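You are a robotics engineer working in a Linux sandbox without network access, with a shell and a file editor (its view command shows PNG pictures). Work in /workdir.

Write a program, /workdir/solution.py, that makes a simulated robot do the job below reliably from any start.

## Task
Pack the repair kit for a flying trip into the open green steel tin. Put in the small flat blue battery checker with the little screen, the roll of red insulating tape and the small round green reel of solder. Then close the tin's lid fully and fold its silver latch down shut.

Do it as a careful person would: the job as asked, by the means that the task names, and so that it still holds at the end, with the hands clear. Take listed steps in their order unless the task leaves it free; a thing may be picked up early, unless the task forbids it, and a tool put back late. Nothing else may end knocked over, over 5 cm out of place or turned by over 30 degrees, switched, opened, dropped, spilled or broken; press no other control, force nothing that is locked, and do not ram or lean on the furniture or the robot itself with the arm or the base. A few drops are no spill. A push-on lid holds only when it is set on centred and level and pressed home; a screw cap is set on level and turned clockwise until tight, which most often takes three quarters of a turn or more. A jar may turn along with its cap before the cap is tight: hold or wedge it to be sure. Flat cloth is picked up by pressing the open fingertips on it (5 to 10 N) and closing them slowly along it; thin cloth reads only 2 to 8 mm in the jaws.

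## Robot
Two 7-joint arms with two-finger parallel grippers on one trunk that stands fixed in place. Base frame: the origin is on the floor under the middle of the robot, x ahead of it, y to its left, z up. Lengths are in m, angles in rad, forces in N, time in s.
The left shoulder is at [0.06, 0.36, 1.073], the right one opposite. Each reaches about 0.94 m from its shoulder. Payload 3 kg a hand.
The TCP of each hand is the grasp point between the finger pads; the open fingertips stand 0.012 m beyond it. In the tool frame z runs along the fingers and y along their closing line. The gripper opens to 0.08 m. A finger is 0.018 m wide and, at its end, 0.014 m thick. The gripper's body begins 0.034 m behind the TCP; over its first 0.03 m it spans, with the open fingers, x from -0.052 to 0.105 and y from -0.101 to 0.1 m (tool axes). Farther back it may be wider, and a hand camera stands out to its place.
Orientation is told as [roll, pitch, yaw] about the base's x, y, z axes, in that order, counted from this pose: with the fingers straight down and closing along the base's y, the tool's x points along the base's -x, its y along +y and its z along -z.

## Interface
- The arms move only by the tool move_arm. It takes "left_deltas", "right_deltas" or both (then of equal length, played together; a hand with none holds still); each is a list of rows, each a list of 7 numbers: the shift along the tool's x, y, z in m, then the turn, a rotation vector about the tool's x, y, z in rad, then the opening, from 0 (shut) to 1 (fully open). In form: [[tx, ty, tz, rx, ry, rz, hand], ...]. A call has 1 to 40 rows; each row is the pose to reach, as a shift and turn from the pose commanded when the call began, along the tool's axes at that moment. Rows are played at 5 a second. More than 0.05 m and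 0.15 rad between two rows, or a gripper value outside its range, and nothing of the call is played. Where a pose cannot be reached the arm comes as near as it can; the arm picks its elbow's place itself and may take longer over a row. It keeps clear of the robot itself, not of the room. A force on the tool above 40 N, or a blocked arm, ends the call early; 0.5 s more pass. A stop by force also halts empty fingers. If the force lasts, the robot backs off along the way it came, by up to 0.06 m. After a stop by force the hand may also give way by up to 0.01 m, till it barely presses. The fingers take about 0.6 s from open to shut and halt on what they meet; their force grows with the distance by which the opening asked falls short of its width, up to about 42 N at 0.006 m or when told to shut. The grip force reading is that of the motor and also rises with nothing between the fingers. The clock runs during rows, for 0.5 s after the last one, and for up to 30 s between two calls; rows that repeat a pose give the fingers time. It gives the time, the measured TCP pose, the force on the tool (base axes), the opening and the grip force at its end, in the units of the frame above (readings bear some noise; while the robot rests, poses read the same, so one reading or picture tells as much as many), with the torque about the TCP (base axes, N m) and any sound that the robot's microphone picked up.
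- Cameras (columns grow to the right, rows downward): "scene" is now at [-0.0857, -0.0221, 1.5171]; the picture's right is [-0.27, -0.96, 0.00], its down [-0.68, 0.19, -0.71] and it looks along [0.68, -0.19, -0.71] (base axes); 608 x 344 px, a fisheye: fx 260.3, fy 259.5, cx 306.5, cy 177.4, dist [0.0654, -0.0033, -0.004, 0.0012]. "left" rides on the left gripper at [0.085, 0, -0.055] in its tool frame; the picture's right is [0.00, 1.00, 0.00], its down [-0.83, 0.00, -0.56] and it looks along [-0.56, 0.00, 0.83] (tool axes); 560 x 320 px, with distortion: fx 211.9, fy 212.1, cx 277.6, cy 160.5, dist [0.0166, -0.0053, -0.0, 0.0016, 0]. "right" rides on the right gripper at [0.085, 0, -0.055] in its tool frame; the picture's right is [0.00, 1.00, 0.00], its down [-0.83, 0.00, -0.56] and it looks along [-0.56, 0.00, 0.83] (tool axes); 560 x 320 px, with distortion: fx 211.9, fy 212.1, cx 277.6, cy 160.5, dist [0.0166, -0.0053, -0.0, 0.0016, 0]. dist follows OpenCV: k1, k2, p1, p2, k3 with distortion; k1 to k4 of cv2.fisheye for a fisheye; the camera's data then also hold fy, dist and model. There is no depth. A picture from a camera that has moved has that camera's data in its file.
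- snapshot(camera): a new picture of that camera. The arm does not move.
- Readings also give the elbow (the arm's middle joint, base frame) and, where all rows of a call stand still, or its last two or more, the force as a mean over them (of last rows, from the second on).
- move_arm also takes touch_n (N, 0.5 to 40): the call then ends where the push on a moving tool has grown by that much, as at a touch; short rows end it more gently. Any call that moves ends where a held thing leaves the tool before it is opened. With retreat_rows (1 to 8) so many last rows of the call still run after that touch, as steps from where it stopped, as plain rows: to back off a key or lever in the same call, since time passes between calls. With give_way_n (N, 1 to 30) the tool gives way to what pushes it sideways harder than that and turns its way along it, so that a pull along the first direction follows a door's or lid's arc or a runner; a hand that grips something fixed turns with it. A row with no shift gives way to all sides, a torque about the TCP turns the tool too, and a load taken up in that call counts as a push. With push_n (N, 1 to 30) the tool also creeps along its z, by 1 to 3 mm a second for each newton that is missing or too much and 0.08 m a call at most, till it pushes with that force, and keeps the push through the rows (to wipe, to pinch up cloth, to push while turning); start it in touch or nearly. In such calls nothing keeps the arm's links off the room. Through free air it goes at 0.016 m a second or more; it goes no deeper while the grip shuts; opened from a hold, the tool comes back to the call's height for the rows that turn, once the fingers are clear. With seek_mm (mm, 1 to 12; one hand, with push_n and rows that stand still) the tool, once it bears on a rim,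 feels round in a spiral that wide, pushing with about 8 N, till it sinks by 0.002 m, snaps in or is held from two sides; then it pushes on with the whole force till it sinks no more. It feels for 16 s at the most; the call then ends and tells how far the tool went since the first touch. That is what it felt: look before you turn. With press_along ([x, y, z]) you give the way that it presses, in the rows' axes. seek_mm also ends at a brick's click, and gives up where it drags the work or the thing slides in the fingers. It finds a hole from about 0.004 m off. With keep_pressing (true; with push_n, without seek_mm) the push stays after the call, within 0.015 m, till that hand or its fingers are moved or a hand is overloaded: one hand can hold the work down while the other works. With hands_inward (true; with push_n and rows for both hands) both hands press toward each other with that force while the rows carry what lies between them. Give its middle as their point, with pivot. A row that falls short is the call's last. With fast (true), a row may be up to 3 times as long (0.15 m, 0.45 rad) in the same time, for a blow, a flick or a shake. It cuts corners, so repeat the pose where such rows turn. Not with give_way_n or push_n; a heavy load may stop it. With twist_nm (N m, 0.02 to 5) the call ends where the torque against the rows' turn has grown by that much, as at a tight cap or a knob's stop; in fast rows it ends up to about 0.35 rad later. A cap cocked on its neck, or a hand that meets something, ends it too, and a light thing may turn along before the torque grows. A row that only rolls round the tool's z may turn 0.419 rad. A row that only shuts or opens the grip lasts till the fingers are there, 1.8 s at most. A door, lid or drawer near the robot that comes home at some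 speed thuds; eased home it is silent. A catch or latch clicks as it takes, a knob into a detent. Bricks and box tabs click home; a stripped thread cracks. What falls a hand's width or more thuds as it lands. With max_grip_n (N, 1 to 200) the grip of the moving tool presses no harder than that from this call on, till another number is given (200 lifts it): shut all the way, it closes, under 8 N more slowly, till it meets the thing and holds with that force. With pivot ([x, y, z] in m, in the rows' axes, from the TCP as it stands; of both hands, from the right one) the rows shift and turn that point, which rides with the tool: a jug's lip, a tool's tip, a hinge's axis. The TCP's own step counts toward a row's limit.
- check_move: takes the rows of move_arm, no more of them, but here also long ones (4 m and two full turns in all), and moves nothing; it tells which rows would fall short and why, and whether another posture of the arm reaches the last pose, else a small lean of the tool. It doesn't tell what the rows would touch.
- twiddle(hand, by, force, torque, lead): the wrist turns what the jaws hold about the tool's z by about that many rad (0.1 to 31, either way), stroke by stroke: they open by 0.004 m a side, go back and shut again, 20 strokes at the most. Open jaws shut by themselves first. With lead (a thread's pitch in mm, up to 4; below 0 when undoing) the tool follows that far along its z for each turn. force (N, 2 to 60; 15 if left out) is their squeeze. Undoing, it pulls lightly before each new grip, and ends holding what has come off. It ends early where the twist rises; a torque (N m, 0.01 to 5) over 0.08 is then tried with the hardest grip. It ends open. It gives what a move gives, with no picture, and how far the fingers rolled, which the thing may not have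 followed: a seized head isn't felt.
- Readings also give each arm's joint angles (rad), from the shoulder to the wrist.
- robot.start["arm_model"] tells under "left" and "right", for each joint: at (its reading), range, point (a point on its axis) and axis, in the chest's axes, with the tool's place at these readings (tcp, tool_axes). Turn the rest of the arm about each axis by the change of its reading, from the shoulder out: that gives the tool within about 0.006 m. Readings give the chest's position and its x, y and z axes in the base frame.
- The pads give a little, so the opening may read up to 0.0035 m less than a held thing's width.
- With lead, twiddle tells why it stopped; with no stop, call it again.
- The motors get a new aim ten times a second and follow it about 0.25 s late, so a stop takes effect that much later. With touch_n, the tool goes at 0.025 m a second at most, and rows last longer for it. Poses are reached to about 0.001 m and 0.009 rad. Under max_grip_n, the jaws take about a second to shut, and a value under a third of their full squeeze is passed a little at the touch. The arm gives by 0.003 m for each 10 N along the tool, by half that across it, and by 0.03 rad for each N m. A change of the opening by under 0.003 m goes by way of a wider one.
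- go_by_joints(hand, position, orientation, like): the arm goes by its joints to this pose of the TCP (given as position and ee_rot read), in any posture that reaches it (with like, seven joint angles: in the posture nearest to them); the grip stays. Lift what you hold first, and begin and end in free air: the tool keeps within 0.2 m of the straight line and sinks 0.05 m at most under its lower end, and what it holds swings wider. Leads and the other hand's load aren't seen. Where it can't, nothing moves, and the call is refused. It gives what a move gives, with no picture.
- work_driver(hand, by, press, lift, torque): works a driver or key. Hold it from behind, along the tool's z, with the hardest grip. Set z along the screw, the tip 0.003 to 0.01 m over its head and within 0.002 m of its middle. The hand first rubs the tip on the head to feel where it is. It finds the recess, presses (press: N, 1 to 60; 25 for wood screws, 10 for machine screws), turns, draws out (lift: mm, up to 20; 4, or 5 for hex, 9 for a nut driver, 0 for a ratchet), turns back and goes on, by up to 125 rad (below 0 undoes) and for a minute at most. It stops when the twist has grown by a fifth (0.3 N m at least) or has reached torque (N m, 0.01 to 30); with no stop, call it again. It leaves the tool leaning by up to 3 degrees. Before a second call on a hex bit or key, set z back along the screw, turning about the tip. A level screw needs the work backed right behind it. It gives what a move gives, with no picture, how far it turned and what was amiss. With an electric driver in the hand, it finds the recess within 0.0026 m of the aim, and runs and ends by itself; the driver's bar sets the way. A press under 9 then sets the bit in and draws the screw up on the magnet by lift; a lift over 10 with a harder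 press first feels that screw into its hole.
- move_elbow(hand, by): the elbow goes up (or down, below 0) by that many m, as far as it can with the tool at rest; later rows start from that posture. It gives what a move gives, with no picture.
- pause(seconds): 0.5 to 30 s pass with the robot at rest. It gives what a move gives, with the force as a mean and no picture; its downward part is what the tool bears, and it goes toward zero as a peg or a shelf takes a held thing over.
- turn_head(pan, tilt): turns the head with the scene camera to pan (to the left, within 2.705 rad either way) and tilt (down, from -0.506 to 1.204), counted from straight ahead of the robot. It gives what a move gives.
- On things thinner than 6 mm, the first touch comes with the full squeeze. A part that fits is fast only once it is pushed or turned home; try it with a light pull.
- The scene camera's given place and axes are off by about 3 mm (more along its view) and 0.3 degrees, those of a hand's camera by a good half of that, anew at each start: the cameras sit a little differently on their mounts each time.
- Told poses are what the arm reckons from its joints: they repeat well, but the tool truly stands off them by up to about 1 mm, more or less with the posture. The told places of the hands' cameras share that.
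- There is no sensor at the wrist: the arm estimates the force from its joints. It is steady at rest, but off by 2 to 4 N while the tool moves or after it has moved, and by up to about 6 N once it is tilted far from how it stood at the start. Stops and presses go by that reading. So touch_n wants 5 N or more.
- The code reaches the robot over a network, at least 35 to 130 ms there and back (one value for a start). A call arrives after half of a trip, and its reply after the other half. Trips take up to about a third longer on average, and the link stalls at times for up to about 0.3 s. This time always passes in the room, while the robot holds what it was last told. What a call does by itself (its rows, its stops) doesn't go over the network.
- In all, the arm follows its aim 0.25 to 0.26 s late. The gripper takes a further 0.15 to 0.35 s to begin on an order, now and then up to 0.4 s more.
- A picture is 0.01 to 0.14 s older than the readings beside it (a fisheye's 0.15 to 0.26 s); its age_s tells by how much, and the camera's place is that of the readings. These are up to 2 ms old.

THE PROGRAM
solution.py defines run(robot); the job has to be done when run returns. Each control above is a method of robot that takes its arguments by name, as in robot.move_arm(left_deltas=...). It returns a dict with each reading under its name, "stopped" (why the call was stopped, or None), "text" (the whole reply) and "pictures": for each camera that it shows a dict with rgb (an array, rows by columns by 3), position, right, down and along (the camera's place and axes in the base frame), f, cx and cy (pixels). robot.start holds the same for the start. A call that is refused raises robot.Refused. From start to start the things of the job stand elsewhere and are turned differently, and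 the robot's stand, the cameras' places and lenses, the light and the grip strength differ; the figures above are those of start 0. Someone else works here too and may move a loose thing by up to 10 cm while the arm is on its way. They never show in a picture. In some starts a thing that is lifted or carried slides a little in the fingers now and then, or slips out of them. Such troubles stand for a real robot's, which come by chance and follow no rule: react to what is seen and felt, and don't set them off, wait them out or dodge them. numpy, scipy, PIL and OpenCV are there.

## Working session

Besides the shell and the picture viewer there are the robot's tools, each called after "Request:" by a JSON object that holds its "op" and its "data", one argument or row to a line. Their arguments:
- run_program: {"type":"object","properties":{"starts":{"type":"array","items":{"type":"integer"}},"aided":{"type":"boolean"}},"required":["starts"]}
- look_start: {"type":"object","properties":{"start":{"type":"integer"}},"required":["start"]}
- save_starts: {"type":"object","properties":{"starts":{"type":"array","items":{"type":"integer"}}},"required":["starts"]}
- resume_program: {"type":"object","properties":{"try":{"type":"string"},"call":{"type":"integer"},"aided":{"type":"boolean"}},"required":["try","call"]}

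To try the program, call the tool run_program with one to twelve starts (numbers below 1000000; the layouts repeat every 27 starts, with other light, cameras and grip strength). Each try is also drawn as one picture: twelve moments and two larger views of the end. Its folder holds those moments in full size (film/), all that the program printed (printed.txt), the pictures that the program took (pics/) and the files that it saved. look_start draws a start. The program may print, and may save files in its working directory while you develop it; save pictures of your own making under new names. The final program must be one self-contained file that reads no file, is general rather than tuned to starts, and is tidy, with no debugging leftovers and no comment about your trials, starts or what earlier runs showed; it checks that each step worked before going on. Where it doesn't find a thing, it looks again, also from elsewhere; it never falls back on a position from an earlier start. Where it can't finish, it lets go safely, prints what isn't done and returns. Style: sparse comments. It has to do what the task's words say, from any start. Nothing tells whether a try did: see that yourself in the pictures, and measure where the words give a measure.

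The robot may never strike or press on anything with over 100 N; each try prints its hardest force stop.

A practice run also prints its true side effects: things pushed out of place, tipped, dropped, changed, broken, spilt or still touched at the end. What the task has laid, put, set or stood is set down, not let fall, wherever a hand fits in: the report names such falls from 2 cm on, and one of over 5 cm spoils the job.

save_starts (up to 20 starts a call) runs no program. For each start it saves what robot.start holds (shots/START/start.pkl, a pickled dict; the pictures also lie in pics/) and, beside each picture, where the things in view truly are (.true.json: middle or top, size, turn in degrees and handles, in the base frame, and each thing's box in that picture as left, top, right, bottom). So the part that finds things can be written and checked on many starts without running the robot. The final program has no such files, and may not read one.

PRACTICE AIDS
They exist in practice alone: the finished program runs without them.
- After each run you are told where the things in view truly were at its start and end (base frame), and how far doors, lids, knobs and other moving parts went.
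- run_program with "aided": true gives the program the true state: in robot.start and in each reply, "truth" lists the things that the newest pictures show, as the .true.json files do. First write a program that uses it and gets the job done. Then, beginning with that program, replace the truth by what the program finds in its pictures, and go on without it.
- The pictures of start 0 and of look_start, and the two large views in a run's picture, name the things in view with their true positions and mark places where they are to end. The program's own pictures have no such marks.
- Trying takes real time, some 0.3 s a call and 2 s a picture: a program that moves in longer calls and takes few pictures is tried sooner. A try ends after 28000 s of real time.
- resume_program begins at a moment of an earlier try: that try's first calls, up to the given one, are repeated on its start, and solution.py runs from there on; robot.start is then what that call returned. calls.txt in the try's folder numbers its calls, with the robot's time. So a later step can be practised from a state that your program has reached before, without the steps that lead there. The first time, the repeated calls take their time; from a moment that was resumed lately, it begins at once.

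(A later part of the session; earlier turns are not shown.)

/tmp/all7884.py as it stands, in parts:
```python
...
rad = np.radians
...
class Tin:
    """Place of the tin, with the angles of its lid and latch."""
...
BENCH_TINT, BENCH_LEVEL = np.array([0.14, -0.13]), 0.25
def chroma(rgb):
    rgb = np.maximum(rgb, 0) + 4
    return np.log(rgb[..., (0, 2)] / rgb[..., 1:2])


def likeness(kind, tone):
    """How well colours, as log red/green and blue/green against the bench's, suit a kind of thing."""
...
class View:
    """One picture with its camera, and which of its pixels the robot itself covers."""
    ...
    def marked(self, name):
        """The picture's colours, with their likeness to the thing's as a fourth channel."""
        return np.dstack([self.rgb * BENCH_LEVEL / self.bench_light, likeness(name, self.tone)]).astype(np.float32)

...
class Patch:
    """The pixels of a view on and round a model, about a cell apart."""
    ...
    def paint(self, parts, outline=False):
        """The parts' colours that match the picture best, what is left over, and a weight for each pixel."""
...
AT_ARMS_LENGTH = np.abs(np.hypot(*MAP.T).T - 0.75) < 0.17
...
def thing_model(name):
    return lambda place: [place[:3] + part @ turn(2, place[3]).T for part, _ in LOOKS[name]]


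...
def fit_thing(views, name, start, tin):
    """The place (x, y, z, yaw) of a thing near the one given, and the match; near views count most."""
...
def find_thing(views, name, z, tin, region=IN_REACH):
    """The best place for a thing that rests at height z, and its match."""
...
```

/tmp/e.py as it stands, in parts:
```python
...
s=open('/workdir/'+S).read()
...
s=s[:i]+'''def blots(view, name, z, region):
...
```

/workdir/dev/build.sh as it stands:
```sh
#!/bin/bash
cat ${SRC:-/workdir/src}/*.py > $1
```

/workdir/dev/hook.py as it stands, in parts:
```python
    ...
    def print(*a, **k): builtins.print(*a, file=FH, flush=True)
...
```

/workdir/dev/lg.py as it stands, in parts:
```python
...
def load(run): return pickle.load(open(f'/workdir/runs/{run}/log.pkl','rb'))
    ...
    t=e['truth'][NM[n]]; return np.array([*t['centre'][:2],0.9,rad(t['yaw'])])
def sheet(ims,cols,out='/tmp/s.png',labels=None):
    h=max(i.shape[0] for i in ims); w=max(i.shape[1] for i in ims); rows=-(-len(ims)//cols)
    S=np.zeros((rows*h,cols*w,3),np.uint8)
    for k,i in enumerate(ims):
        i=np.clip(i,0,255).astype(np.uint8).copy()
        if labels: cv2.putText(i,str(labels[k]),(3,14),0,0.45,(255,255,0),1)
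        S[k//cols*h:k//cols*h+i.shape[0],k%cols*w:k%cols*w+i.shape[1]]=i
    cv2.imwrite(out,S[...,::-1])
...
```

Request:
{"op": "run_program", "data": {
  "starts": [270,271,272,273,274,275,276,277,278,279,280,281]
}}

```text
start 270: the program ran to its end; ended at 156 s after 84 calls; force stops 0; side effects: none; picture: runs/026_start270/film.png
truly, at the start (base frame, m): pack checker middle [0.683, 0.366, 0.913], turned -125.0 degrees; steel battery tin middle [0.66, 0.138, 0.967], turned 6.0 degrees; insulating tape middle [0.638, -0.229, 0.909], turned -160.0 degrees; solder reel middle [0.786, -0.368, 0.911], turned -122.0 degrees; battery tin lid middle [0.652, 0.217, 1.104], turned to 98.0 degrees (shut 0.0, open 98.0); battery tin latch middle [0.649, 0.24, 1.191], turned to 100.0 degrees (shut 0.0, open 100.0)
truly, at the end (base frame, m): pack checker middle [0.662, 0.133, 0.917], turned 7.0 degrees; steel battery tin middle [0.66, 0.138, 0.967], turned 6.0 degrees; insulating tape middle [0.662, 0.125, 0.938], turned -176.0 degrees; solder reel middle [0.726, 0.057, 0.911], turned -47.0 degrees; battery tin lid middle [0.652, 0.217, 1.104], turned to 98.0 degrees (shut 0.0, open 98.0); battery tin latch middle [0.649, 0.24, 1.191], turned to 100.0 degrees (shut 0.0, open 100.0)
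truly, parts that move: battery tin lid turns from 0 (shut) to 98 (open) degrees: 98 at the start, 98 to 98 on the way, 98 at the end; battery tin latch turns from 0 (shut) to 100 (open) degrees: 100 at the start, 100 to 100 on the way, 100 at the end; case clip turns from 0 (shut) to 90 (open) degrees: -0 at the start, -0 to -0 on the way, -0 at the end; kitchen scale tare button slides from 0 (shut) to 2 (open) mm: -0 at the start, -0 to -0 on the way, -0 at the end; heat-shrink case lid turns from 0 (shut) to 100 (open) degrees: -0 at the start, -0 to -0 on the way, -0 at the end; second drone motor turns from 0 (shut) to 360 (open) degrees: -0 at the start, -0 to -0 on the way, -0 at the end; second drone motor turns from 0 (shut) to 360 (open) degrees: -0 at the start, -0 to -0 on the way, -0 at the end; second drone motor turns from 0 (shut) to 360 (open) degrees: -0 at the start, -0 to -0 on the way, -0 at the end
Trouble: the right hand was stopped (stopped in row 6 (right hand): the held thing left the tool; the commanded pose is now the measured one).
Trouble: the right arm was stopped (stopped (right hand): the held thing left the tool; the commanded pose is now the measured one).
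Stuck: no way was found to take the reel into the tin.
Stuck: no way was found to take the reel into the tin.
Not done: the reel is not in the tin; the lid is not shut; the latch is not folded shut.

start 271: the program ran to its end; ended at 182 s after 89 calls; force stops 0; side effects: none; picture: runs/026_start271/film.png
truly, at the start (base frame, m): pack checker middle [0.637, 0.18, 0.913], turned 104.0 degrees; steel battery tin middle [0.608, -0.055, 0.967], turned -94.0 degrees; insulating tape middle [0.566, -0.406, 0.909], turned -21.0 degrees; solder reel middle [0.614, -0.32, 0.911], turned 93.0 degrees; battery tin lid middle [0.688, -0.06, 1.104], turned to 98.0 degrees (shut 0.0, open 98.0); battery tin latch middle [0.71, -0.062, 1.191], turned to 100.0 degrees (shut 0.0, open 100.0)
truly, at the end (base frame, m): pack checker middle [0.606, -0.053, 0.917], turned 85.0 degrees; steel battery tin middle [0.608, -0.054, 0.967], turned -94.0 degrees; insulating tape middle [0.599, -0.052, 0.939], turned -18.0 degrees; solder reel middle [0.6, -0.053, 0.959], turned 75.0 degrees; battery tin lid middle [0.609, -0.054, 1.038], turned to -0.0 degrees (shut 0.0, open 98.0); battery tin latch middle [0.539, -0.049, 1.011], turned to 0.1 degrees (shut 0.0, open 100.0)
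truly, parts that move: battery tin lid turns from 0 (shut) to 98 (open) degrees: 98 at the start, -0 to 98 on the way, -0 at the end; battery tin latch turns from 0 (shut) to 100 (open) degrees: 100 at the start, 0.1 to 100 on the way, 0.1 at the end; second drone motor turns from 0 (shut) to 360 (open) degrees: -0 at the start, -0 to -0 on the way, -0 at the end; second drone motor turns from 0 (shut) to 360 (open) degrees: -0 at the start, -0 to -0 on the way, -0 at the end; second drone motor turns from 0 (shut) to 360 (open) degrees: -0 at the start, -0 to -0 on the way, -0 at the end; case clip turns from 0 (shut) to 90 (open) degrees: -0 at the start, -0 to -0 on the way, -0 at the end; second drone motor turns from 0 (shut) to 360 (open) degrees: -0 at the start, -0 to -0 on the way, -0 at the end; kitchen scale tare button slides from 0 (shut) to 2 (open) mm: -0 at the start, -0 to -0 on the way, -0 at the end
The kit is packed and the tin is latched.

start 272: the program ran to its end; ended at 178 s after 94 calls; force stops 0; side effects: none; picture: runs/026_start272/film.png
truly, at the start (base frame, m): pack checker middle [0.662, 0.306, 0.913], turned 172.0 degrees; steel battery tin middle [0.66, -0.042, 0.967], turned 11.0 degrees; insulating tape middle [0.563, -0.214, 0.909], turned 107.0 degrees; solder reel middle [0.59, -0.305, 0.911], turned -30.0 degrees; battery tin lid middle [0.645, 0.036, 1.104], turned to 98.0 degrees (shut 0.0, open 98.0); battery tin latch middle [0.641, 0.059, 1.191], turned to 100.0 degrees (shut 0.0, open 100.0)
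truly, at the end (base frame, m): pack checker middle [0.658, -0.048, 0.917], turned -170.0 degrees; steel battery tin middle [0.657, -0.043, 0.967], turned 11.0 degrees; battery tin lid middle [0.657, -0.042, 1.038], turned to -0.0 degrees (shut 0.0, open 98.0); battery tin latch middle [0.67, -0.111, 1.011], turned to 0.1 degrees (shut 0.0, open 100.0)
truly, parts that move: battery tin lid turns from 0 (shut) to 98 (open) degrees: 98 at the start, -0 to 98 on the way, -0 at the end; battery tin latch turns from 0 (shut) to 100 (open) degrees: 100 at the start, 0.1 to 100 on the way, 0.1 at the end; case clip turns from 0 (shut) to 90 (open) degrees: -0 at the start, -0 to -0 on the way, -0 at the end; kitchen scale tare button slides from 0 (shut) to 2 (open) mm: -0 at the start, -0 to -0 on the way, -0 at the end; key ring turns from -5 (shut) to 150 (open) degrees: -0.5 at the start, -0.5 to -0.5 on the way, -0.5 at the end; second drone motor turns from 0 (shut) to 360 (open) degrees: -0 at the start, -0 to -0 on the way, -0 at the end; second drone motor turns from 0 (shut) to 360 (open) degrees: -0 at the start, -0 to -0 on the way, -0 at the end; second drone motor turns from 0 (shut) to 360 (open) degrees: -0 at the start, -0 to -0 on the way, -0 at the end
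The kit is packed and the tin is latched.

start 273: the program ran to its end; ended at 177 s after 94 calls; force stops 0; side effects: none; picture: runs/026_start273/film.png
truly, at the start (base frame, m): pack checker middle [0.796, 0.316, 0.913], turned -114.0 degrees; steel battery tin middle [0.727, 0.165, 0.967], turned 1.0 degrees; insulating tape middle [0.613, -0.009, 0.909], turned 174.0 degrees; solder reel middle [0.723, -0.023, 0.911], turned 61.0 degrees; battery tin lid middle [0.725, 0.245, 1.104], turned to 98.0 degrees (shut 0.0, open 98.0); battery tin latch middle [0.725, 0.267, 1.191], turned to 100.0 degrees (shut 0.0, open 100.0)
truly, at the end (base frame, m): steel battery tin middle [0.73, 0.165, 0.967], turned 1.0 degrees; battery tin lid middle [0.73, 0.166, 1.038], turned to -0.0 degrees (shut 0.0, open 98.0); battery tin latch middle [0.731, 0.096, 1.011], turned to 0.1 degrees (shut 0.0, open 100.0)
truly, parts that move: battery tin lid turns from 0 (shut) to 98 (open) degrees: 98 at the start, -0 to 98 on the way, -0 at the end; battery tin latch turns from 0 (shut) to 100 (open) degrees: 100 at the start, 0.1 to 100 on the way, 0.1 at the end; case clip turns from 0 (shut) to 90 (open) degrees: -0 at the start, -0 to -0 on the way, -0 at the end; kitchen scale tare button slides from 0 (shut) to 2 (open) mm: -0 at the start, -0 to -0 on the way, -0 at the end; heat-shrink case lid turns from 0 (shut) to 100 (open) degrees: -0 at the start, -0 to -0 on the way, -0 at the end; second drone motor turns from 0 (shut) to 360 (open) degrees: -0 at the start, -0 to -0 on the way, -0 at the end; second drone motor turns from 0 (shut) to 360 (open) degrees: -0 at the start, -0 to -0 on the way, -0 at the end; second drone motor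 turns from 0 (shut) to 360 (open) degrees: -0 at the start, -0 to -0 on the way, -0 at the end
The kit is packed and the tin is latched.

start 274: the program ran to its end; ended at 235 s after 116 calls; force stops 0; side effects: pack checker was let fall 2 cm into its place; picture: runs/026_start274/film.png
truly, at the start (base frame, m): pack checker middle [0.639, 0.355, 0.913], turned 22.0 degrees; steel battery tin middle [0.667, -0.039, 0.967], turned -77.0 degrees; insulating tape middle [0.694, -0.412, 0.909], turned 44.0 degrees; solder reel middle [0.781, -0.291, 0.911], turned -74.0 degrees; battery tin lid middle [0.745, -0.021, 1.104], turned to 98.0 degrees (shut 0.0, open 98.0); battery tin latch middle [0.767, -0.016, 1.191], turned to 100.0 degrees (shut 0.0, open 100.0)
truly, at the end (base frame, m): steel battery tin middle [0.667, -0.041, 0.967], turned -77.0 degrees; battery tin lid middle [0.668, -0.04, 1.038], turned to -0.0 degrees (shut 0.0, open 98.0); battery tin latch middle [0.6, -0.056, 1.011], turned to -0.0 degrees (shut 0.0, open 100.0)
truly, parts that move: battery tin lid turns from 0 (shut) to 98 (open) degrees: 98 at the start, -0 to 98 on the way, -0 at the end; battery tin latch turns from 0 (shut) to 100 (open) degrees: 100 at the start, -0 to 100 on the way, -0 at the end; case clip turns from 0 (shut) to 90 (open) degrees: -0 at the start, -0 to -0 on the way, -0 at the end; key ring turns from -5 (shut) to 150 (open) degrees: -0.5 at the start, -0.5 to -0.5 on the way, -0.5 at the end; second drone motor turns from 0 (shut) to 360 (open) degrees: -0 at the start, -0 to -0 on the way, -0 at the end; second drone motor turns from 0 (shut) to 360 (open) degrees: -0 at the start, -0 to -0 on the way, -0 at the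 end; second drone motor turns from 0 (shut) to 360 (open) degrees: -0 at the start, -0 to -0 on the way, -0 at the end; second drone motor turns from 0 (shut) to 360 (open) degrees: -0 at the start, -0 to -0 on the way, -0 at the end
Trouble: the right hand was stopped (stopped in row 6 (right hand): the held thing left the tool; the commanded pose is now the measured one).
The kit is packed and the tin is latched.

start 275: the program ran to its end; ended at 1284 s after 719 calls; force stops 0; side effects: insulating tape was let fall 4 cm into its place; picture: runs/026_start275/film.png
truly, at the start (base frame, m): pack checker middle [0.732, 0.336, 0.913], turned -37.0 degrees; steel battery tin middle [0.749, 0.037, 0.967], turned -69.0 degrees; insulating tape middle [0.721, -0.441, 0.909], turned -39.0 degrees; solder reel middle [0.845, -0.176, 0.911], turned 113.0 degrees; battery tin lid middle [0.824, 0.065, 1.104], turned to 98.0 degrees (shut 0.0, open 98.0); battery tin latch middle [0.845, 0.074, 1.191], turned to 100.0 degrees (shut 0.0, open 100.0)
truly, at the end (base frame, m): pack checker middle [0.732, 0.336, 0.913], turned -37.0 degrees; steel battery tin middle [0.749, 0.037, 0.967], turned -69.0 degrees; battery tin lid middle [0.824, 0.066, 1.104], turned to 98.0 degrees (shut 0.0, open 98.0); battery tin latch middle [0.845, 0.074, 1.191], turned to 100.0 degrees (shut 0.0, open 100.0)
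truly, parts that move: battery tin lid turns from 0 (shut) to 98 (open) degrees: 98 at the start, 98 to 98 on the way, 98 at the end; battery tin latch turns from 0 (shut) to 100 (open) degrees: 100 at the start, 100 to 100 on the way, 100 at the end; second drone motor turns from 0 (shut) to 360 (open) degrees: -0 at the start, -0 to -0 on the way, -0 at the end; second drone motor turns from 0 (shut) to 360 (open) degrees: -0 at the start, -0 to -0 on the way, -0 at the end; case clip turns from 0 (shut) to 90 (open) degrees: -0 at the start, -0 to -0 on the way, -0 at the end; kitchen scale tare button slides from 0 (shut) to 2 (open) mm: -0 at the start, -0 to -0 on the way, -0 at the end; second drone motor turns from 0 (shut) to 360 (open) degrees: -0 at the start, -0 to -0 on the way, -0 at the end; second drone motor turns from 0 (shut) to 360 (open) degrees: -0 at the start, -0 to -0 on the way, -0 at the end
Trouble: the checker is not to be seen where it was.
Trouble: the checker is not to be seen where it was.
Trouble: the checker is not to be seen where it was.
Trouble: the checker is not to be seen where it was.
Trouble: the checker is not to be seen where it was.
Trouble: the checker is not to be seen where it was.
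Trouble: the checker is not to be seen where it was.
Trouble: the checker is not to be seen where it was.
Trouble: the checker is not to be seen where it was.
Trouble: the checker is not to be seen where it was.
Trouble: the checker is not to be seen where it was.
Trouble: the checker is not to be seen where it was.
Trouble: the checker is not to be seen where it was.
Trouble: the checker is not to be seen where it was.
Trouble: the checker is not to be seen where it was.
Trouble: the checker is not to be seen where it was.
Trouble: the checker is not to be seen where it was.
Trouble: the checker is not to be seen where it was.
Trouble: the checker is not to be seen where it was.
Trouble: the checker is not to be seen where it was.
Not done: the checker is not in the tin; the lid is not shut; the latch is not folded shut.

start 276: the program ran to its end; ended at 201 s after 100 calls; force stops 0; side effects: pack checker was let fall 2 cm into its place; picture: runs/026_start276/film.png
truly, at the start (base frame, m): pack checker middle [0.771, 0.351, 0.913], turned -149.0 degrees; steel battery tin middle [0.656, 0.028, 0.967], turned -113.0 degrees; insulating tape middle [0.722, -0.248, 0.909], turned -22.0 degrees; solder reel middle [0.689, -0.37, 0.911], turned -178.0 degrees; battery tin lid middle [0.73, -0.003, 1.104], turned to 98.0 degrees (shut 0.0, open 98.0); battery tin latch middle [0.75, -0.012, 1.191], turned to 100.0 degrees (shut 0.0, open 100.0)
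truly, at the end (base frame, m): steel battery tin middle [0.653, 0.025, 0.967], turned -112.0 degrees; battery tin lid middle [0.654, 0.024, 1.038], turned to -0.0 degrees (shut 0.0, open 98.0); battery tin latch middle [0.589, 0.051, 1.011], turned to 0.1 degrees (shut 0.0, open 100.0)
truly, parts that move: battery tin lid turns from 0 (shut) to 98 (open) degrees: 98 at the start, -0 to 98 on the way, -0 at the end; battery tin latch turns from 0 (shut) to 100 (open) degrees: 100 at the start, 0.1 to 100 on the way, 0.1 at the end; case clip turns from 0 (shut) to 90 (open) degrees: -0 at the start, -0 to -0 on the way, -0 at the end; kitchen scale tare button slides from 0 (shut) to 2 (open) mm: -0 at the start, -0 to -0 on the way, -0 at the end; second drone motor turns from 0 (shut) to 360 (open) degrees: -0 at the start, -0 to -0 on the way, -0 at the end; second drone motor turns from 0 (shut) to 360 (open) degrees: -0 at the start, -0 to -0 on the way, -0 at the end; second drone motor turns from 0 (shut) to 360 (open) degrees: -0 at the start, -0 to -0 on the way, -0 at the end; second drone motor turns from 0 (shut) to 360 (open) degrees: -0 at the start, -0 to -0 on the way, -0 at the end
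The kit is packed and the tin is latched.

start 277: the program ran to its end; ended at 232 s after 118 calls; force stops 0; side effects: pack checker was let fall 2 cm into its place; picture: runs/026_start277/film.png
truly, at the start (base frame, m): pack checker middle [0.741, 0.358, 0.913], turned 73.0 degrees; steel battery tin middle [0.669, 0.006, 0.967], turned -173.0 degrees; insulating tape middle [0.705, -0.375, 0.909], turned 20.0 degrees; solder reel middle [0.615, -0.203, 0.911], turned -58.0 degrees; battery tin lid middle [0.678, -0.073, 1.104], turned to 98.0 degrees (shut 0.0, open 98.0); battery tin latch middle [0.681, -0.096, 1.191], turned to 100.0 degrees (shut 0.0, open 100.0)
truly, at the end (base frame, m): steel battery tin middle [0.67, 0.006, 0.967], turned -173.0 degrees; battery tin lid middle [0.67, 0.005, 1.038], turned to -0.0 degrees (shut 0.0, open 98.0); battery tin latch middle [0.662, 0.075, 1.011], turned to 0.1 degrees (shut 0.0, open 100.0)
truly, parts that move: battery tin lid turns from 0 (shut) to 98 (open) degrees: 98 at the start, -0 to 98 on the way, -0 at the end; battery tin latch turns from 0 (shut) to 100 (open) degrees: 100 at the start, 0.1 to 100 on the way, 0.1 at the end; case clip turns from 0 (shut) to 90 (open) degrees: -0 at the start, -0 to -0 on the way, -0 at the end; key ring turns from -5 (shut) to 150 (open) degrees: -0.5 at the start, -0.5 to -0.5 on the way, -0.5 at the end; kitchen scale tare button slides from 0 (shut) to 2 (open) mm: -0 at the start, -0 to -0 on the way, -0 at the end; second drone motor turns from 0 (shut) to 360 (open) degrees: -0 at the start, -0 to -0 on the way, -0 at the end; second drone motor turns from 0 (shut) to 360 (open) degrees: -0 at the start, -0 to -0 on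 the way, -0 at the end; second drone motor turns from 0 (shut) to 360 (open) degrees: -0 at the start, -0 to -0 on the way, -0 at the end
The kit is packed and the tin is latched.

start 278: the program ran to its end; ended at 253 s after 128 calls; force stops 0; side effects: none; picture: runs/026_start278/film.png
truly, at the start (base frame, m): pack checker middle [0.793, 0.369, 0.913], turned 87.0 degrees; steel battery tin middle [0.738, -0.05, 0.967], turned -34.0 degrees; insulating tape middle [0.764, -0.428, 0.909], turned -178.0 degrees; solder reel middle [0.763, -0.211, 0.911], turned 102.0 degrees; battery tin lid middle [0.783, 0.016, 1.104], turned to 98.0 degrees (shut 0.0, open 98.0); battery tin latch middle [0.795, 0.035, 1.191], turned to 100.0 degrees (shut 0.0, open 100.0)
truly, at the end (base frame, m): pack checker middle [0.737, -0.064, 0.917], turned -35.0 degrees; steel battery tin middle [0.734, -0.049, 0.967], turned -34.0 degrees; solder reel middle [0.727, -0.056, 0.959], turned 92.0 degrees; battery tin lid middle [0.734, -0.049, 1.038], turned to -0.0 degrees (shut 0.0, open 98.0); battery tin latch middle [0.695, -0.106, 1.011], turned to 0.1 degrees (shut 0.0, open 100.0)
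truly, parts that move: battery tin lid turns from 0 (shut) to 98 (open) degrees: 98 at the start, -0 to 98 on the way, -0 at the end; battery tin latch turns from 0 (shut) to 100 (open) degrees: 100 at the start, 0.1 to 100 on the way, 0.1 at the end; case clip turns from 0 (shut) to 90 (open) degrees: -0 at the start, -0 to -0 on the way, -0 at the end; kitchen scale tare button slides from 0 (shut) to 2 (open) mm: -0 at the start, -0 to -0 on the way, -0 at the end; key ring turns from -5 (shut) to 150 (open) degrees: -0.5 at the start, -0.5 to -0.5 on the way, -0.5 at the end; second drone motor turns from 0 (shut) to 360 (open) degrees: -0 at the start, -0 to -0 on the way, -0 at the end; second drone motor turns from 0 (shut) to 360 (open) degrees: -0 at the start, -0 to -0 on the way, -0 at the end; second drone motor turns from 0 (shut) to 360 (open) degrees: -0 at the start, -0 to -0 on the way, -0 at the end
Trouble: the left hand was stopped (stopped in row 6 (left hand): the held thing left the tool; the commanded pose is now the measured one).
The kit is packed and the tin is latched.

start 279: the program ran to its end; ended at 202 s after 107 calls; force stops 0; side effects: pack checker was let fall 3 cm into its place; picture: runs/026_start279/film.png
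truly, at the start (base frame, m): pack checker middle [0.754, 0.331, 0.913], turned 161.0 degrees; steel battery tin middle [0.723, 0.073, 0.967], turned -8.0 degrees; insulating tape middle [0.606, -0.271, 0.909], turned 155.0 degrees; solder reel middle [0.711, -0.106, 0.911], turned 179.0 degrees; battery tin lid middle [0.734, 0.152, 1.104], turned to 98.0 degrees (shut 0.0, open 98.0); battery tin latch middle [0.737, 0.174, 1.191], turned to 100.0 degrees (shut 0.0, open 100.0)
truly, at the end (base frame, m): steel battery tin middle [0.724, 0.073, 0.967], turned -8.0 degrees; battery tin lid middle [0.725, 0.074, 1.038], turned to -0.0 degrees (shut 0.0, open 98.0); battery tin latch middle [0.714, 0.004, 1.011], turned to 0.1 degrees (shut 0.0, open 100.0)
truly, parts that move: battery tin lid turns from 0 (shut) to 98 (open) degrees: 98 at the start, -0 to 98 on the way, -0 at the end; battery tin latch turns from 0 (shut) to 100 (open) degrees: 100 at the start, 0.1 to 100 on the way, 0.1 at the end; case clip turns from 0 (shut) to 90 (open) degrees: -0 at the start, -0 to -0 on the way, -0 at the end; kitchen scale tare button slides from 0 (shut) to 2 (open) mm: -0 at the start, -0 to -0 on the way, -0 at the end; key ring turns from -5 (shut) to 150 (open) degrees: -0.5 at the start, -0.5 to -0.5 on the way, -0.5 at the end; second drone motor turns from 0 (shut) to 360 (open) degrees: -0 at the start, -0 to -0 on the way, -0 at the end; second drone motor turns from 0 (shut) to 360 (open) degrees: -0 at the start, -0 to -0 on the way, -0 at the end; second drone motor turns from 0 (shut) to 360 (open) degrees: -0 at the start, -0 to -0 on the way, -0 at the end
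The kit is packed and the tin is latched.

start 280: the program ran to its end; ended at 240 s after 126 calls; force stops 1, the hardest at 40 N; side effects: none; picture: runs/026_start280/film.png
truly, at the start (base frame, m): pack checker middle [0.583, 0.175, 0.913], turned 116.0 degrees; steel battery tin middle [0.615, -0.09, 0.967], turned -12.0 degrees; insulating tape middle [0.705, -0.245, 0.909], turned -2.0 degrees; solder reel middle [0.605, -0.418, 0.911], turned -69.0 degrees; battery tin lid middle [0.633, -0.012, 1.104], turned to 98.0 degrees (shut 0.0, open 98.0); battery tin latch middle [0.637, 0.01, 1.191], turned to 100.0 degrees (shut 0.0, open 100.0)
truly, at the end (base frame, m): steel battery tin middle [0.616, -0.09, 0.967], turned -13.0 degrees; battery tin lid middle [0.616, -0.089, 1.038], turned to -0.0 degrees (shut 0.0, open 98.0); battery tin latch middle [0.601, -0.157, 1.011], turned to 0.1 degrees (shut 0.0, open 100.0)
truly, parts that move: battery tin lid turns from 0 (shut) to 98 (open) degrees: 98 at the start, -0 to 98 on the way, -0 at the end; battery tin latch turns from 0 (shut) to 100 (open) degrees: 100 at the start, 0.1 to 100 on the way, 0.1 at the end; case clip turns from 0 (shut) to 90 (open) degrees: -0 at the start, -0 to -0 on the way, -0 at the end; kitchen scale tare button slides from 0 (shut) to 2 (open) mm: -0 at the start, -0 to -0 on the way, -0 at the end; second drone motor turns from 0 (shut) to 360 (open) degrees: -0 at the start, -0 to -0 on the way, -0 at the end; second drone motor turns from 0 (shut) to 360 (open) degrees: -0 at the start, -0 to -0 on the way, -0 at the end; second drone motor turns from 0 (shut) to 360 (open) degrees: -0 at the start, -0 to -0 on the way, -0 at the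 end; second drone motor turns from 0 (shut) to 360 (open) degrees: -0 at the start, -0 to -0 on the way, -0 at the end
Trouble: the left arm was stopped (stopped (left hand): the held thing left the tool; the commanded pose is now the measured one).
Trouble: the right hand was stopped (stopped in row 5 (right hand): the force on the tool passed its limit at 40 N (the readings are from after the stop); the commanded pose is now the measured one).
The kit is packed and the tin is latched.

start 281: the program ran to its end; ended at 252 s after 119 calls; force stops 0; side effects: none; picture: runs/026_start281/film.png
truly, at the start (base frame, m): pack checker middle [0.574, 0.248, 0.913], turned 27.0 degrees; steel battery tin middle [0.629, 0.028, 0.967], turned -111.0 degrees; insulating tape middle [0.672, -0.29, 0.909], turned 48.0 degrees; solder reel middle [0.72, -0.19, 0.911], turned 49.0 degrees; battery tin lid middle [0.704, -0.001, 1.104], turned to 98.0 degrees (shut 0.0, open 98.0); battery tin latch middle [0.725, -0.009, 1.191], turned to 100.0 degrees (shut 0.0, open 100.0)
truly, at the end (base frame, m): steel battery tin middle [0.629, 0.029, 0.967], turned -111.0 degrees; battery tin lid middle [0.63, 0.028, 1.038], turned to -0.0 degrees (shut 0.0, open 98.0); battery tin latch middle [0.565, 0.053, 1.011], turned to -0.0 degrees (shut 0.0, open 100.0)
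truly, parts that move: battery tin lid turns from 0 (shut) to 98 (open) degrees: 98 at the start, -0 to 98 on the way, -0 at the end; battery tin latch turns from 0 (shut) to 100 (open) degrees: 100 at the start, -0 to 100 on the way, -0 at the end; case clip turns from 0 (shut) to 90 (open) degrees: -0 at the start, -0 to -0 on the way, -0 at the end; kitchen scale tare button slides from 0 (shut) to 2 (open) mm: -0 at the start, -0 to -0 on the way, -0 at the end; second drone motor turns from 0 (shut) to 360 (open) degrees: -0 at the start, -0 to -0 on the way, -0 at the end; second drone motor turns from 0 (shut) to 360 (open) degrees: -0 at the start, -0 to -0 on the way, -0 at the end; second drone motor turns from 0 (shut) to 360 (open) degrees: -0 at the start, -0 to -0 on the way, -0 at the end; second drone motor turns from 0 (shut) to 360 (open) degrees: -0 at the start, -0 to -0 on the way, -0 at the end
The kit is packed and the tin is latched.
```

```bash
cd /workdir; ls runs/026_start275/pics | head -30; cat runs/026_start275/pics/$(ls runs/026_start275/pics | grep json | head -1); echo; ls runs/026_start270/pics | grep png | tail -12; ls runs/026_start280/pics | grep png | tr '\n' ' '; cat runs/026_start280/calls.txt | tr '\n' ';' | cut -c1-3500; python3 - <<'E'
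import cv2,glob,numpy as np
f=sorted(glob.glob('runs/026_start275/pics/*.png'))
ims=[cv2.imread(x) for x in f[3:9]]
S=np.zeros((344*3,608*2,3),np.uint8)
for k,i in enumerate(ims): S[k//2*344:k//2*344+i.shape[0],k%2*608:k%2*608+i.shape[1]]=i; cv2.putText(S,f[3+k][-16:],(k%2*608+3,k//2*344+14),0,0.5,(0,255,255),1)
cv2.imwrite('/tmp/s.png',S)
E
```

```text
000_left.json
000_left.png
000_right.json
000_right.png
000_scene.json
000_scene.png
003_left.json
003_left.png
004_right.json
004_right.png
007_scene.json
007_scene.png
008_scene.json
008_scene.png
009_left.json
009_left.png
010_right.json
010_right.png
015_left.json
015_left.png
019_left.json
019_left.png
022_left.json
022_left.png
031_right.json
031_right.png
035_right.json
035_right.png
044_left.json
044_left.png
{"position": [0.3714, 0.1632, 1.4487], "right": [0.0003, 1.0, 0.0001], "down": [0.8262, -0.0003, 0.5634], "along": [0.5634, -0.0001, -0.8262], "f": 211.9, "cx": 277.6, "cy": 160.5, "fy": 212.1, "dist": [0.0166, -0.0053, -0.0, 0.0016, 0], "model": "radial", "age_s": 0.082}
059_left.png
060_right.png
064_right.png
067_right.png
074_right.png
075_scene.png
083_right.png
088_right.png
090_right.png
102_scene.png
103_left.png
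104_right.png
000_left.png 000_right.png 000_scene.png 003_left.png 004_right.png 007_scene.png 012_left.png 015_left.png 030_scene.png 031_left.png 032_right.png 037_left.png 040_left.png 054_left.png 055_scene.png 064_left.png 072_right.png 074_right.png 082_right.png 083_scene.png 092_right.png 096_right.png 098_right.png 105_right.png 106_scene.png 114_right.png 117_right.png 118_scene.png 125_right.png 126_scene.png 130_right.png 131_scene.png 136_scene.png 137_left.png 138_right.png 141_right.png 142_scene.png 1 2.3 s go_by_joints;2 4.6 s go_by_joints;3 4.7 s snapshot;4 4.8 s snapshot;5 6.1 s turn_head;6 6.2 s snapshot;7 21.6 s go_by_joints;8 23.0 s go_by_joints;9 24.6 s go_by_joints;10 24.7 s snapshot;11 28.2 s move_arm;12 28.2 s snapshot;13 32.0 s move_arm;14 34.0 s move_arm;15 35.8 s move_arm;16 37.2 s go_by_joints;17 38.9 s go_by_joints;18 41.0 s go_by_joints;19 42.8 s move_arm;20 44.6 s go_by_joints;21 46.1 s go_by_joints;22 48.1 s go_by_joints;23 50.0 s go_by_joints;24 50.1 s snapshot;25 50.3 s snapshot;26 50.4 s snapshot;27 58.7 s go_by_joints;28 60.4 s go_by_joints;29 61.9 s go_by_joints;30 62.0 s snapshot;31 66.6 s move_arm;32 66.7 s snapshot;33 70.4 s move_arm;34 72.4 s move_arm;35 74.2 s move_arm;36 75.8 s go_by_joints;37 77.5 s go_by_joints;38 79.6 s go_by_joints;39 82.0 s go_by_joints;40 83.5 s go_by_joints;41 85.1 s go_by_joints;42 86.7 s go_by_joints;43 86.8 s snapshot;44 87.0 s snapshot;45 88.1 s move_arm;46 94.7 s move_arm;47 97.7 s move_arm;48 99.3 s move_arm;49 101.5 s move_arm;50 102.9 s move_arm;51 103.0 s snapshot;52 108.5 s go_by_joints;53 110.6 s go_by_joints;54 112.7 s go_by_joints;55 115.1 s go_by_joints;56 116.8 s go_by_joints;57 116.8 s snapshot;58 120.9 s move_arm;59 121.0 s snapshot;60 124.4 s move_arm;61 126.4 s move_arm;62 128.2 s move_arm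;63 129.3 s go_by_joints;64 131.2 s go_by_joints;65 131.3 s snapshot;66 131.4 s snapshot;67 133.4 s move_arm;68 138.8 s move_arm;69 142.0 s move_arm;70 143.6 s move_arm;71 145.6 s move_arm;72 147.0 s move_arm;73 147.1 s snapshot;74 152.7 s move_arm;75 155.1 s go_by_joints;76 155.1 s snapshot;77 159.2 s move_arm;78 159.3 s snapshot;79 162.7 s move_arm;80 164.7 s move_arm;81 166.5 s move_arm;82 168.1 s go_by_joints;83 169.0 s go_by_joints;84 169.1 s snapshot;85 169.3 s snapshot;86 170.4 s move_arm;87 175.2 s move_arm;88 178.0 s move_arm;89 179.6 s move_arm;90 181.4 s move_arm;91 182.8 s move_arm;92 182.9 s snapshot;93 184.9 s go_by_joints;94 185.9 s go_by_joints;95 186.0 s snapshot;96 186.2 s snapshot;97 189.6 s move_arm;98 194.1 s move_arm;99 202.5 s move_arm;100 205.0 s move_arm;101 206.2 s move_arm;102 206.2 s snapshot;103 206.4 s snapshot;104 209.6 s move_arm;105 211.3 s go_by_joints;106 213.0 s go_by_joints;107 213.1 s snapshot;108 213.3 s snapshot;109 215.0 s move_arm;110 216.2 s move_arm;111 217.8 s go_by_joints;112 220.0 s go_by_joints;113 220.1 s snapshot;114 220.3 s snapshot;115 220.4 s snapshot;116 223.7 s go_by_joints;117 225.7 s go_by_joints;118 225.7 s snapshot;119 225.9 s snapshot;120 227.8 s move_arm;121 230.7 s move_arm;122 231.7 s move_arm;123 232.7 s move_arm;124 234.8 s move_arm;125 236.8 s go_by_joints;126 239.5 s go_by_joints;
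```

View /tmp/s.png

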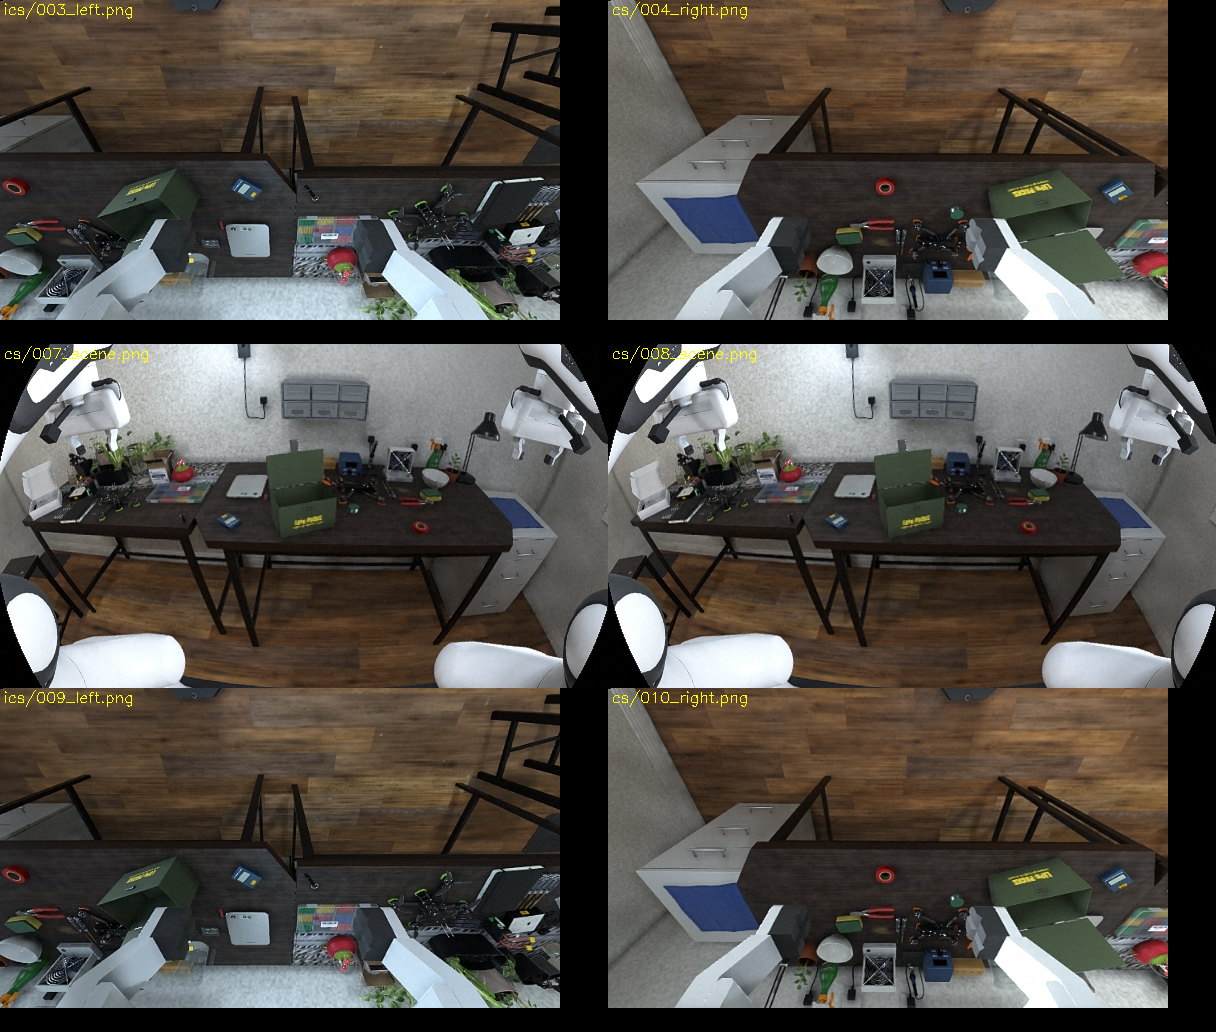

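View /workdir/runs/026_start280/film.png

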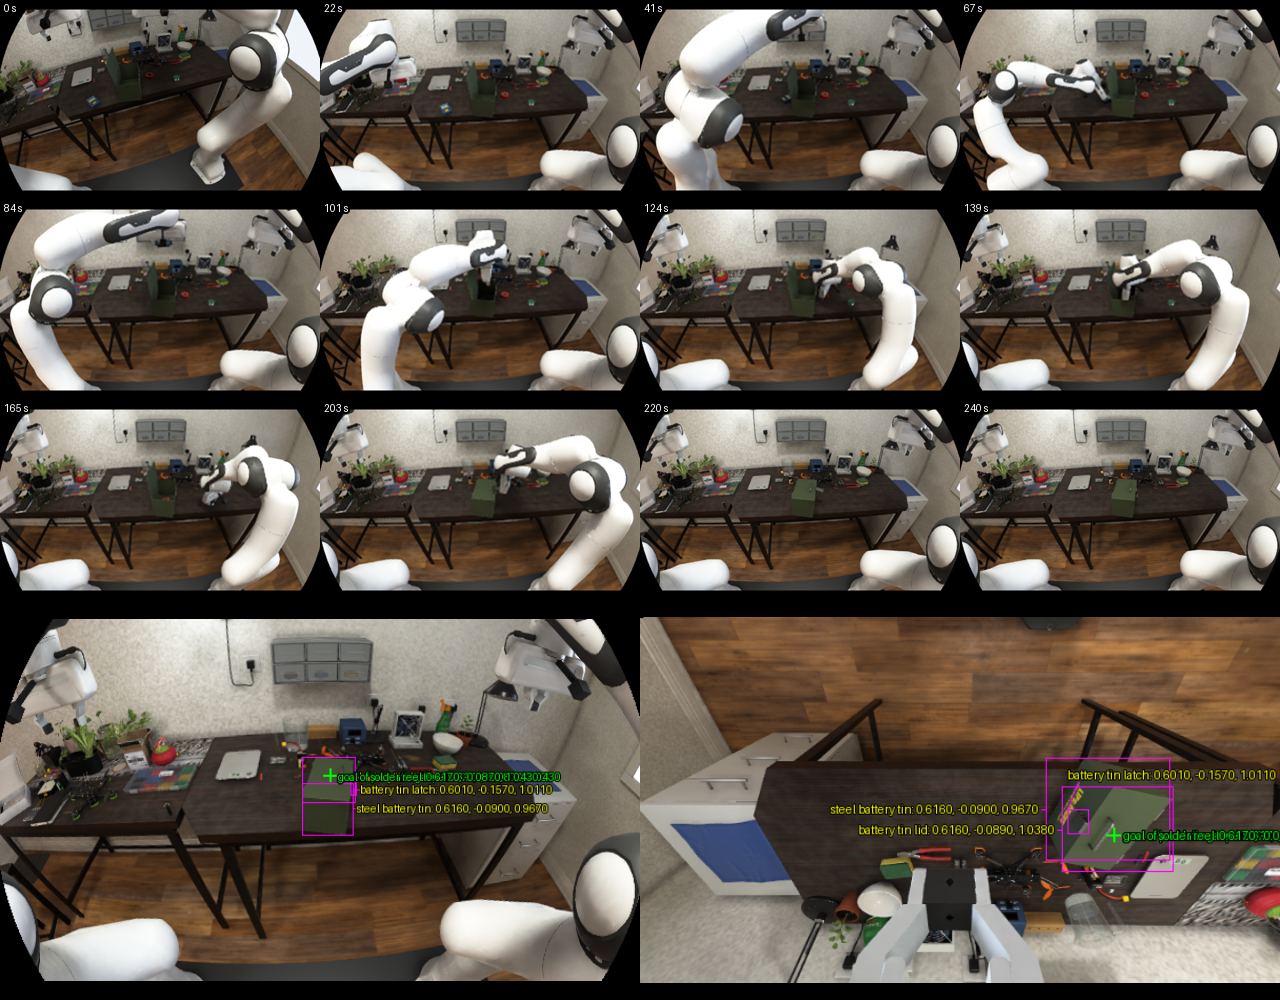

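```bash
cd /workdir; cat > dev/pics.py <<'E'
import sys,json; sys.path.insert(0,'/workdir/dev')
from lg import *
def pic(run,n):
    f=f'/workdir/runs/{run}/pics/{n}'; p=json.load(open(f+'.json')); p['rgb']=cv2.imread(f+'.png')[...,::-1].copy(); return p
NOS=(np.array([[0,0,-5.]]),np.array([0.01]))
E
python3 - <<'E'
import sys; sys.path.insert(0,'dev')
from pics import *
sel=[('026_start275','015_left'),('026_start275','019_left'),('026_start275','022_left'),('026_start280','130_right'),('026_start280','141_right'),('026_start270','104_right')]
sheet([255*(pic(*s)['rgb']/255)**0.7 for s in sel],2,labels=[s[0][-3:]+s[1] for s in sel])
for n in ('130_right','141_right'): p=pic('026_start280',n); print({k:v for k,v in p.items() if k in('position','right','down','along')})
tin=Tin(0.752,0.038,0.9,5.075)
r='026_start275'
V=[View(pic(r,n),NOS,BENCH_TINT,AT_ARMS_LENGTH) for n in ('000_scene','000_right','000_left','003_left','004_right','007_scene')]
print([v.tint for v in V])
print(find_thing(V,'checker',0.9,tin))
for n in ('015_left','019_left','022_left'):
    v=View(pic(r,n),NOS,V[3].tint,AT_ARMS_LENGTH,tin); print(n,v.tint,v.bench_light,v.eye)
    for yaw in (-37,143):
        pl,m=fit_thing([v],'checker',np.array([0.732,0.336,0.9,rad(yaw)]),tin); print('  ',pl,m)
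        patch=Patch(v,v.marked('checker'),thing_model('checker')(pl)[:1],0.002,0.011,tin); c,_,_=patch.paint(thing_model('checker')(pl)); g=c[:,:3]*v.bench_light/BENCH_LEVEL
        if yaw<0: print(g.round(),(chroma(g)-v.tint).round(2),likeness('checker',chroma(g)-v.tint))
E
ls runs/026_start275/pics | grep png | head -60 | tr '\n' ' '; head -50 runs/026_start275/calls.txt | tr '\n' ';'
```

```text
{'position': [0.5721, -0.2798, 1.1296], 'right': [-0.9743, 0.2253, 0.0004], 'down': [0.1613, 0.696, 0.6996], 'along': [0.1573, 0.6818, -0.7145]}
{'position': [0.5878, -0.1349, 1.1727], 'right': [0.9937, 0.1121, -0.0048], 'down': [0.11, -0.9635, 0.2443], 'along': [0.0228, -0.2432, -0.9697]}
[array([ 0.074, -0.052]), array([ 0.094, -0.061]), array([ 0.209, -0.259]), array([ 0.185, -0.231]), array([ 0.093, -0.061]), array([ 0.074, -0.05 ])]
(array([0.742, 0.34 , 0.9  , 5.631]), np.float64(0.47903497553237173))
015_left [ 0.243 -0.317] 77.74531354577547 [0.765 0.045 1.21 ]
   [ 0.731  0.337  0.9   -0.645] 0.0
[[ 40.  39.  39.]
 [ 17.  32.  50.]
 [ 32.  56.  88.]
 [102. 135. 170.]
 [152. 186. 185.]
 [ 54.  68.  81.]] [[-0.21  0.31]
 [-0.8   0.72]
 [-0.76  0.74]
 [-0.52  0.54]
 [-0.44  0.31]
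 [-0.47  0.48]] [1. 1. 1. 1. 1. 1.]
   [0.731 0.337 0.9   2.494] 0.0
019_left [ 0.243 -0.311] 69.59685130900579 [0.769 0.356 1.173]
   [ 0.732  0.336  0.9   -0.646] 0.0
[[nan nan nan]
 [nan nan nan]
 [nan nan nan]
 [nan nan nan]
 [nan nan nan]
 [nan nan nan]] [[nan nan]
 [nan nan]
 [nan nan]
 [nan nan]
 [nan nan]
 [nan nan]] [nan nan nan nan nan nan]
   [0.732 0.336 0.9   2.496] 0.0
022_left [ 0.207 -0.246] 72.10712077607086 [ 0.62  -0.009  1.18 ]
   [ 0.732  0.336  0.9   -0.646] 0.0
[[nan nan nan]
 [nan nan nan]
 [nan nan nan]
 [nan nan nan]
 [nan nan nan]
 [nan nan nan]] [[nan nan]
 [nan nan]
 [nan nan]
 [nan nan]
 [nan nan]
 [nan nan]] [nan nan nan nan nan nan]
   [0.732 0.336 0.9   2.496] 0.0
000_left.png 000_right.png 000_scene.png 003_left.png 004_right.png 007_scene.png 008_scene.png 009_left.png 010_right.png 015_left.png 019_left.png 022_left.png 031_right.png 035_right.png 044_left.png 049_scene.png 050_left.png 051_right.png 055_left.png 058_left.png 062_left.png 066_left.png 075_right.png 078_right.png 086_left.png 090_scene.png 091_left.png 092_right.png 096_left.png 099_left.png 103_left.png 106_left.png 115_right.png 118_right.png 127_left.png 131_scene.png 132_left.png 133_right.png 136_left.png 140_left.png 143_left.png 147_left.png 155_right.png 158_right.png 166_left.png 171_scene.png 172_left.png 173_right.png 176_left.png 179_left.png 183_left.png 186_left.png 194_right.png 197_right.png 204_left.png 207_scene.png 208_left.png 209_right.png 213_left.png 216_left.png 1 2.3 s go_by_joints;2 4.1 s go_by_joints;3 4.2 s snapshot;4 4.3 s snapshot;5 5.6 s turn_head;6 5.6 s snapshot;7 12.2 s snapshot;8 12.4 s snapshot;9 12.5 s snapshot;10 16.3 s go_by_joints;11 17.7 s go_by_joints;12 19.3 s go_by_joints;13 19.4 s snapshot;14 21.8 s go_by_joints;15 23.3 s go_by_joints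;16 23.4 s snapshot;17 25.8 s go_by_joints;18 27.4 s go_by_joints;19 27.5 s snapshot;20 29.8 s go_by_joints;21 32.1 s go_by_joints;22 34.3 s go_by_joints;23 36.0 s go_by_joints;24 37.7 s go_by_joints;25 39.5 s go_by_joints;26 39.6 s snapshot;27 42.0 s go_by_joints;28 43.1 s go_by_joints;29 43.2 s snapshot;30 50.7 s go_by_joints;31 52.5 s go_by_joints;32 55.0 s go_by_joints;33 57.4 s go_by_joints;34 59.2 s go_by_joints;35 60.9 s go_by_joints;36 61.0 s snapshot;37 63.5 s go_by_joints;38 65.9 s go_by_joints;39 67.7 s go_by_joints;40 67.8 s snapshot;41 67.9 s snapshot;42 68.1 s snapshot;43 71.9 s go_by_joints;44 74.3 s go_by_joints;45 74.3 s snapshot;46 77.8 s go_by_joints;47 79.1 s go_by_joints;48 79.2 s snapshot;49 81.7 s go_by_joints;50 84.0 s go_by_joints;/tmp/all8319.py:954: RuntimeWarning: Mean of empty slice.
  A, mean = layers.T * weights, self.values.mean(0)
numpy/_core/_methods.py:136: RuntimeWarning: invalid value encountered in divide
  ret = um.true_divide(
```

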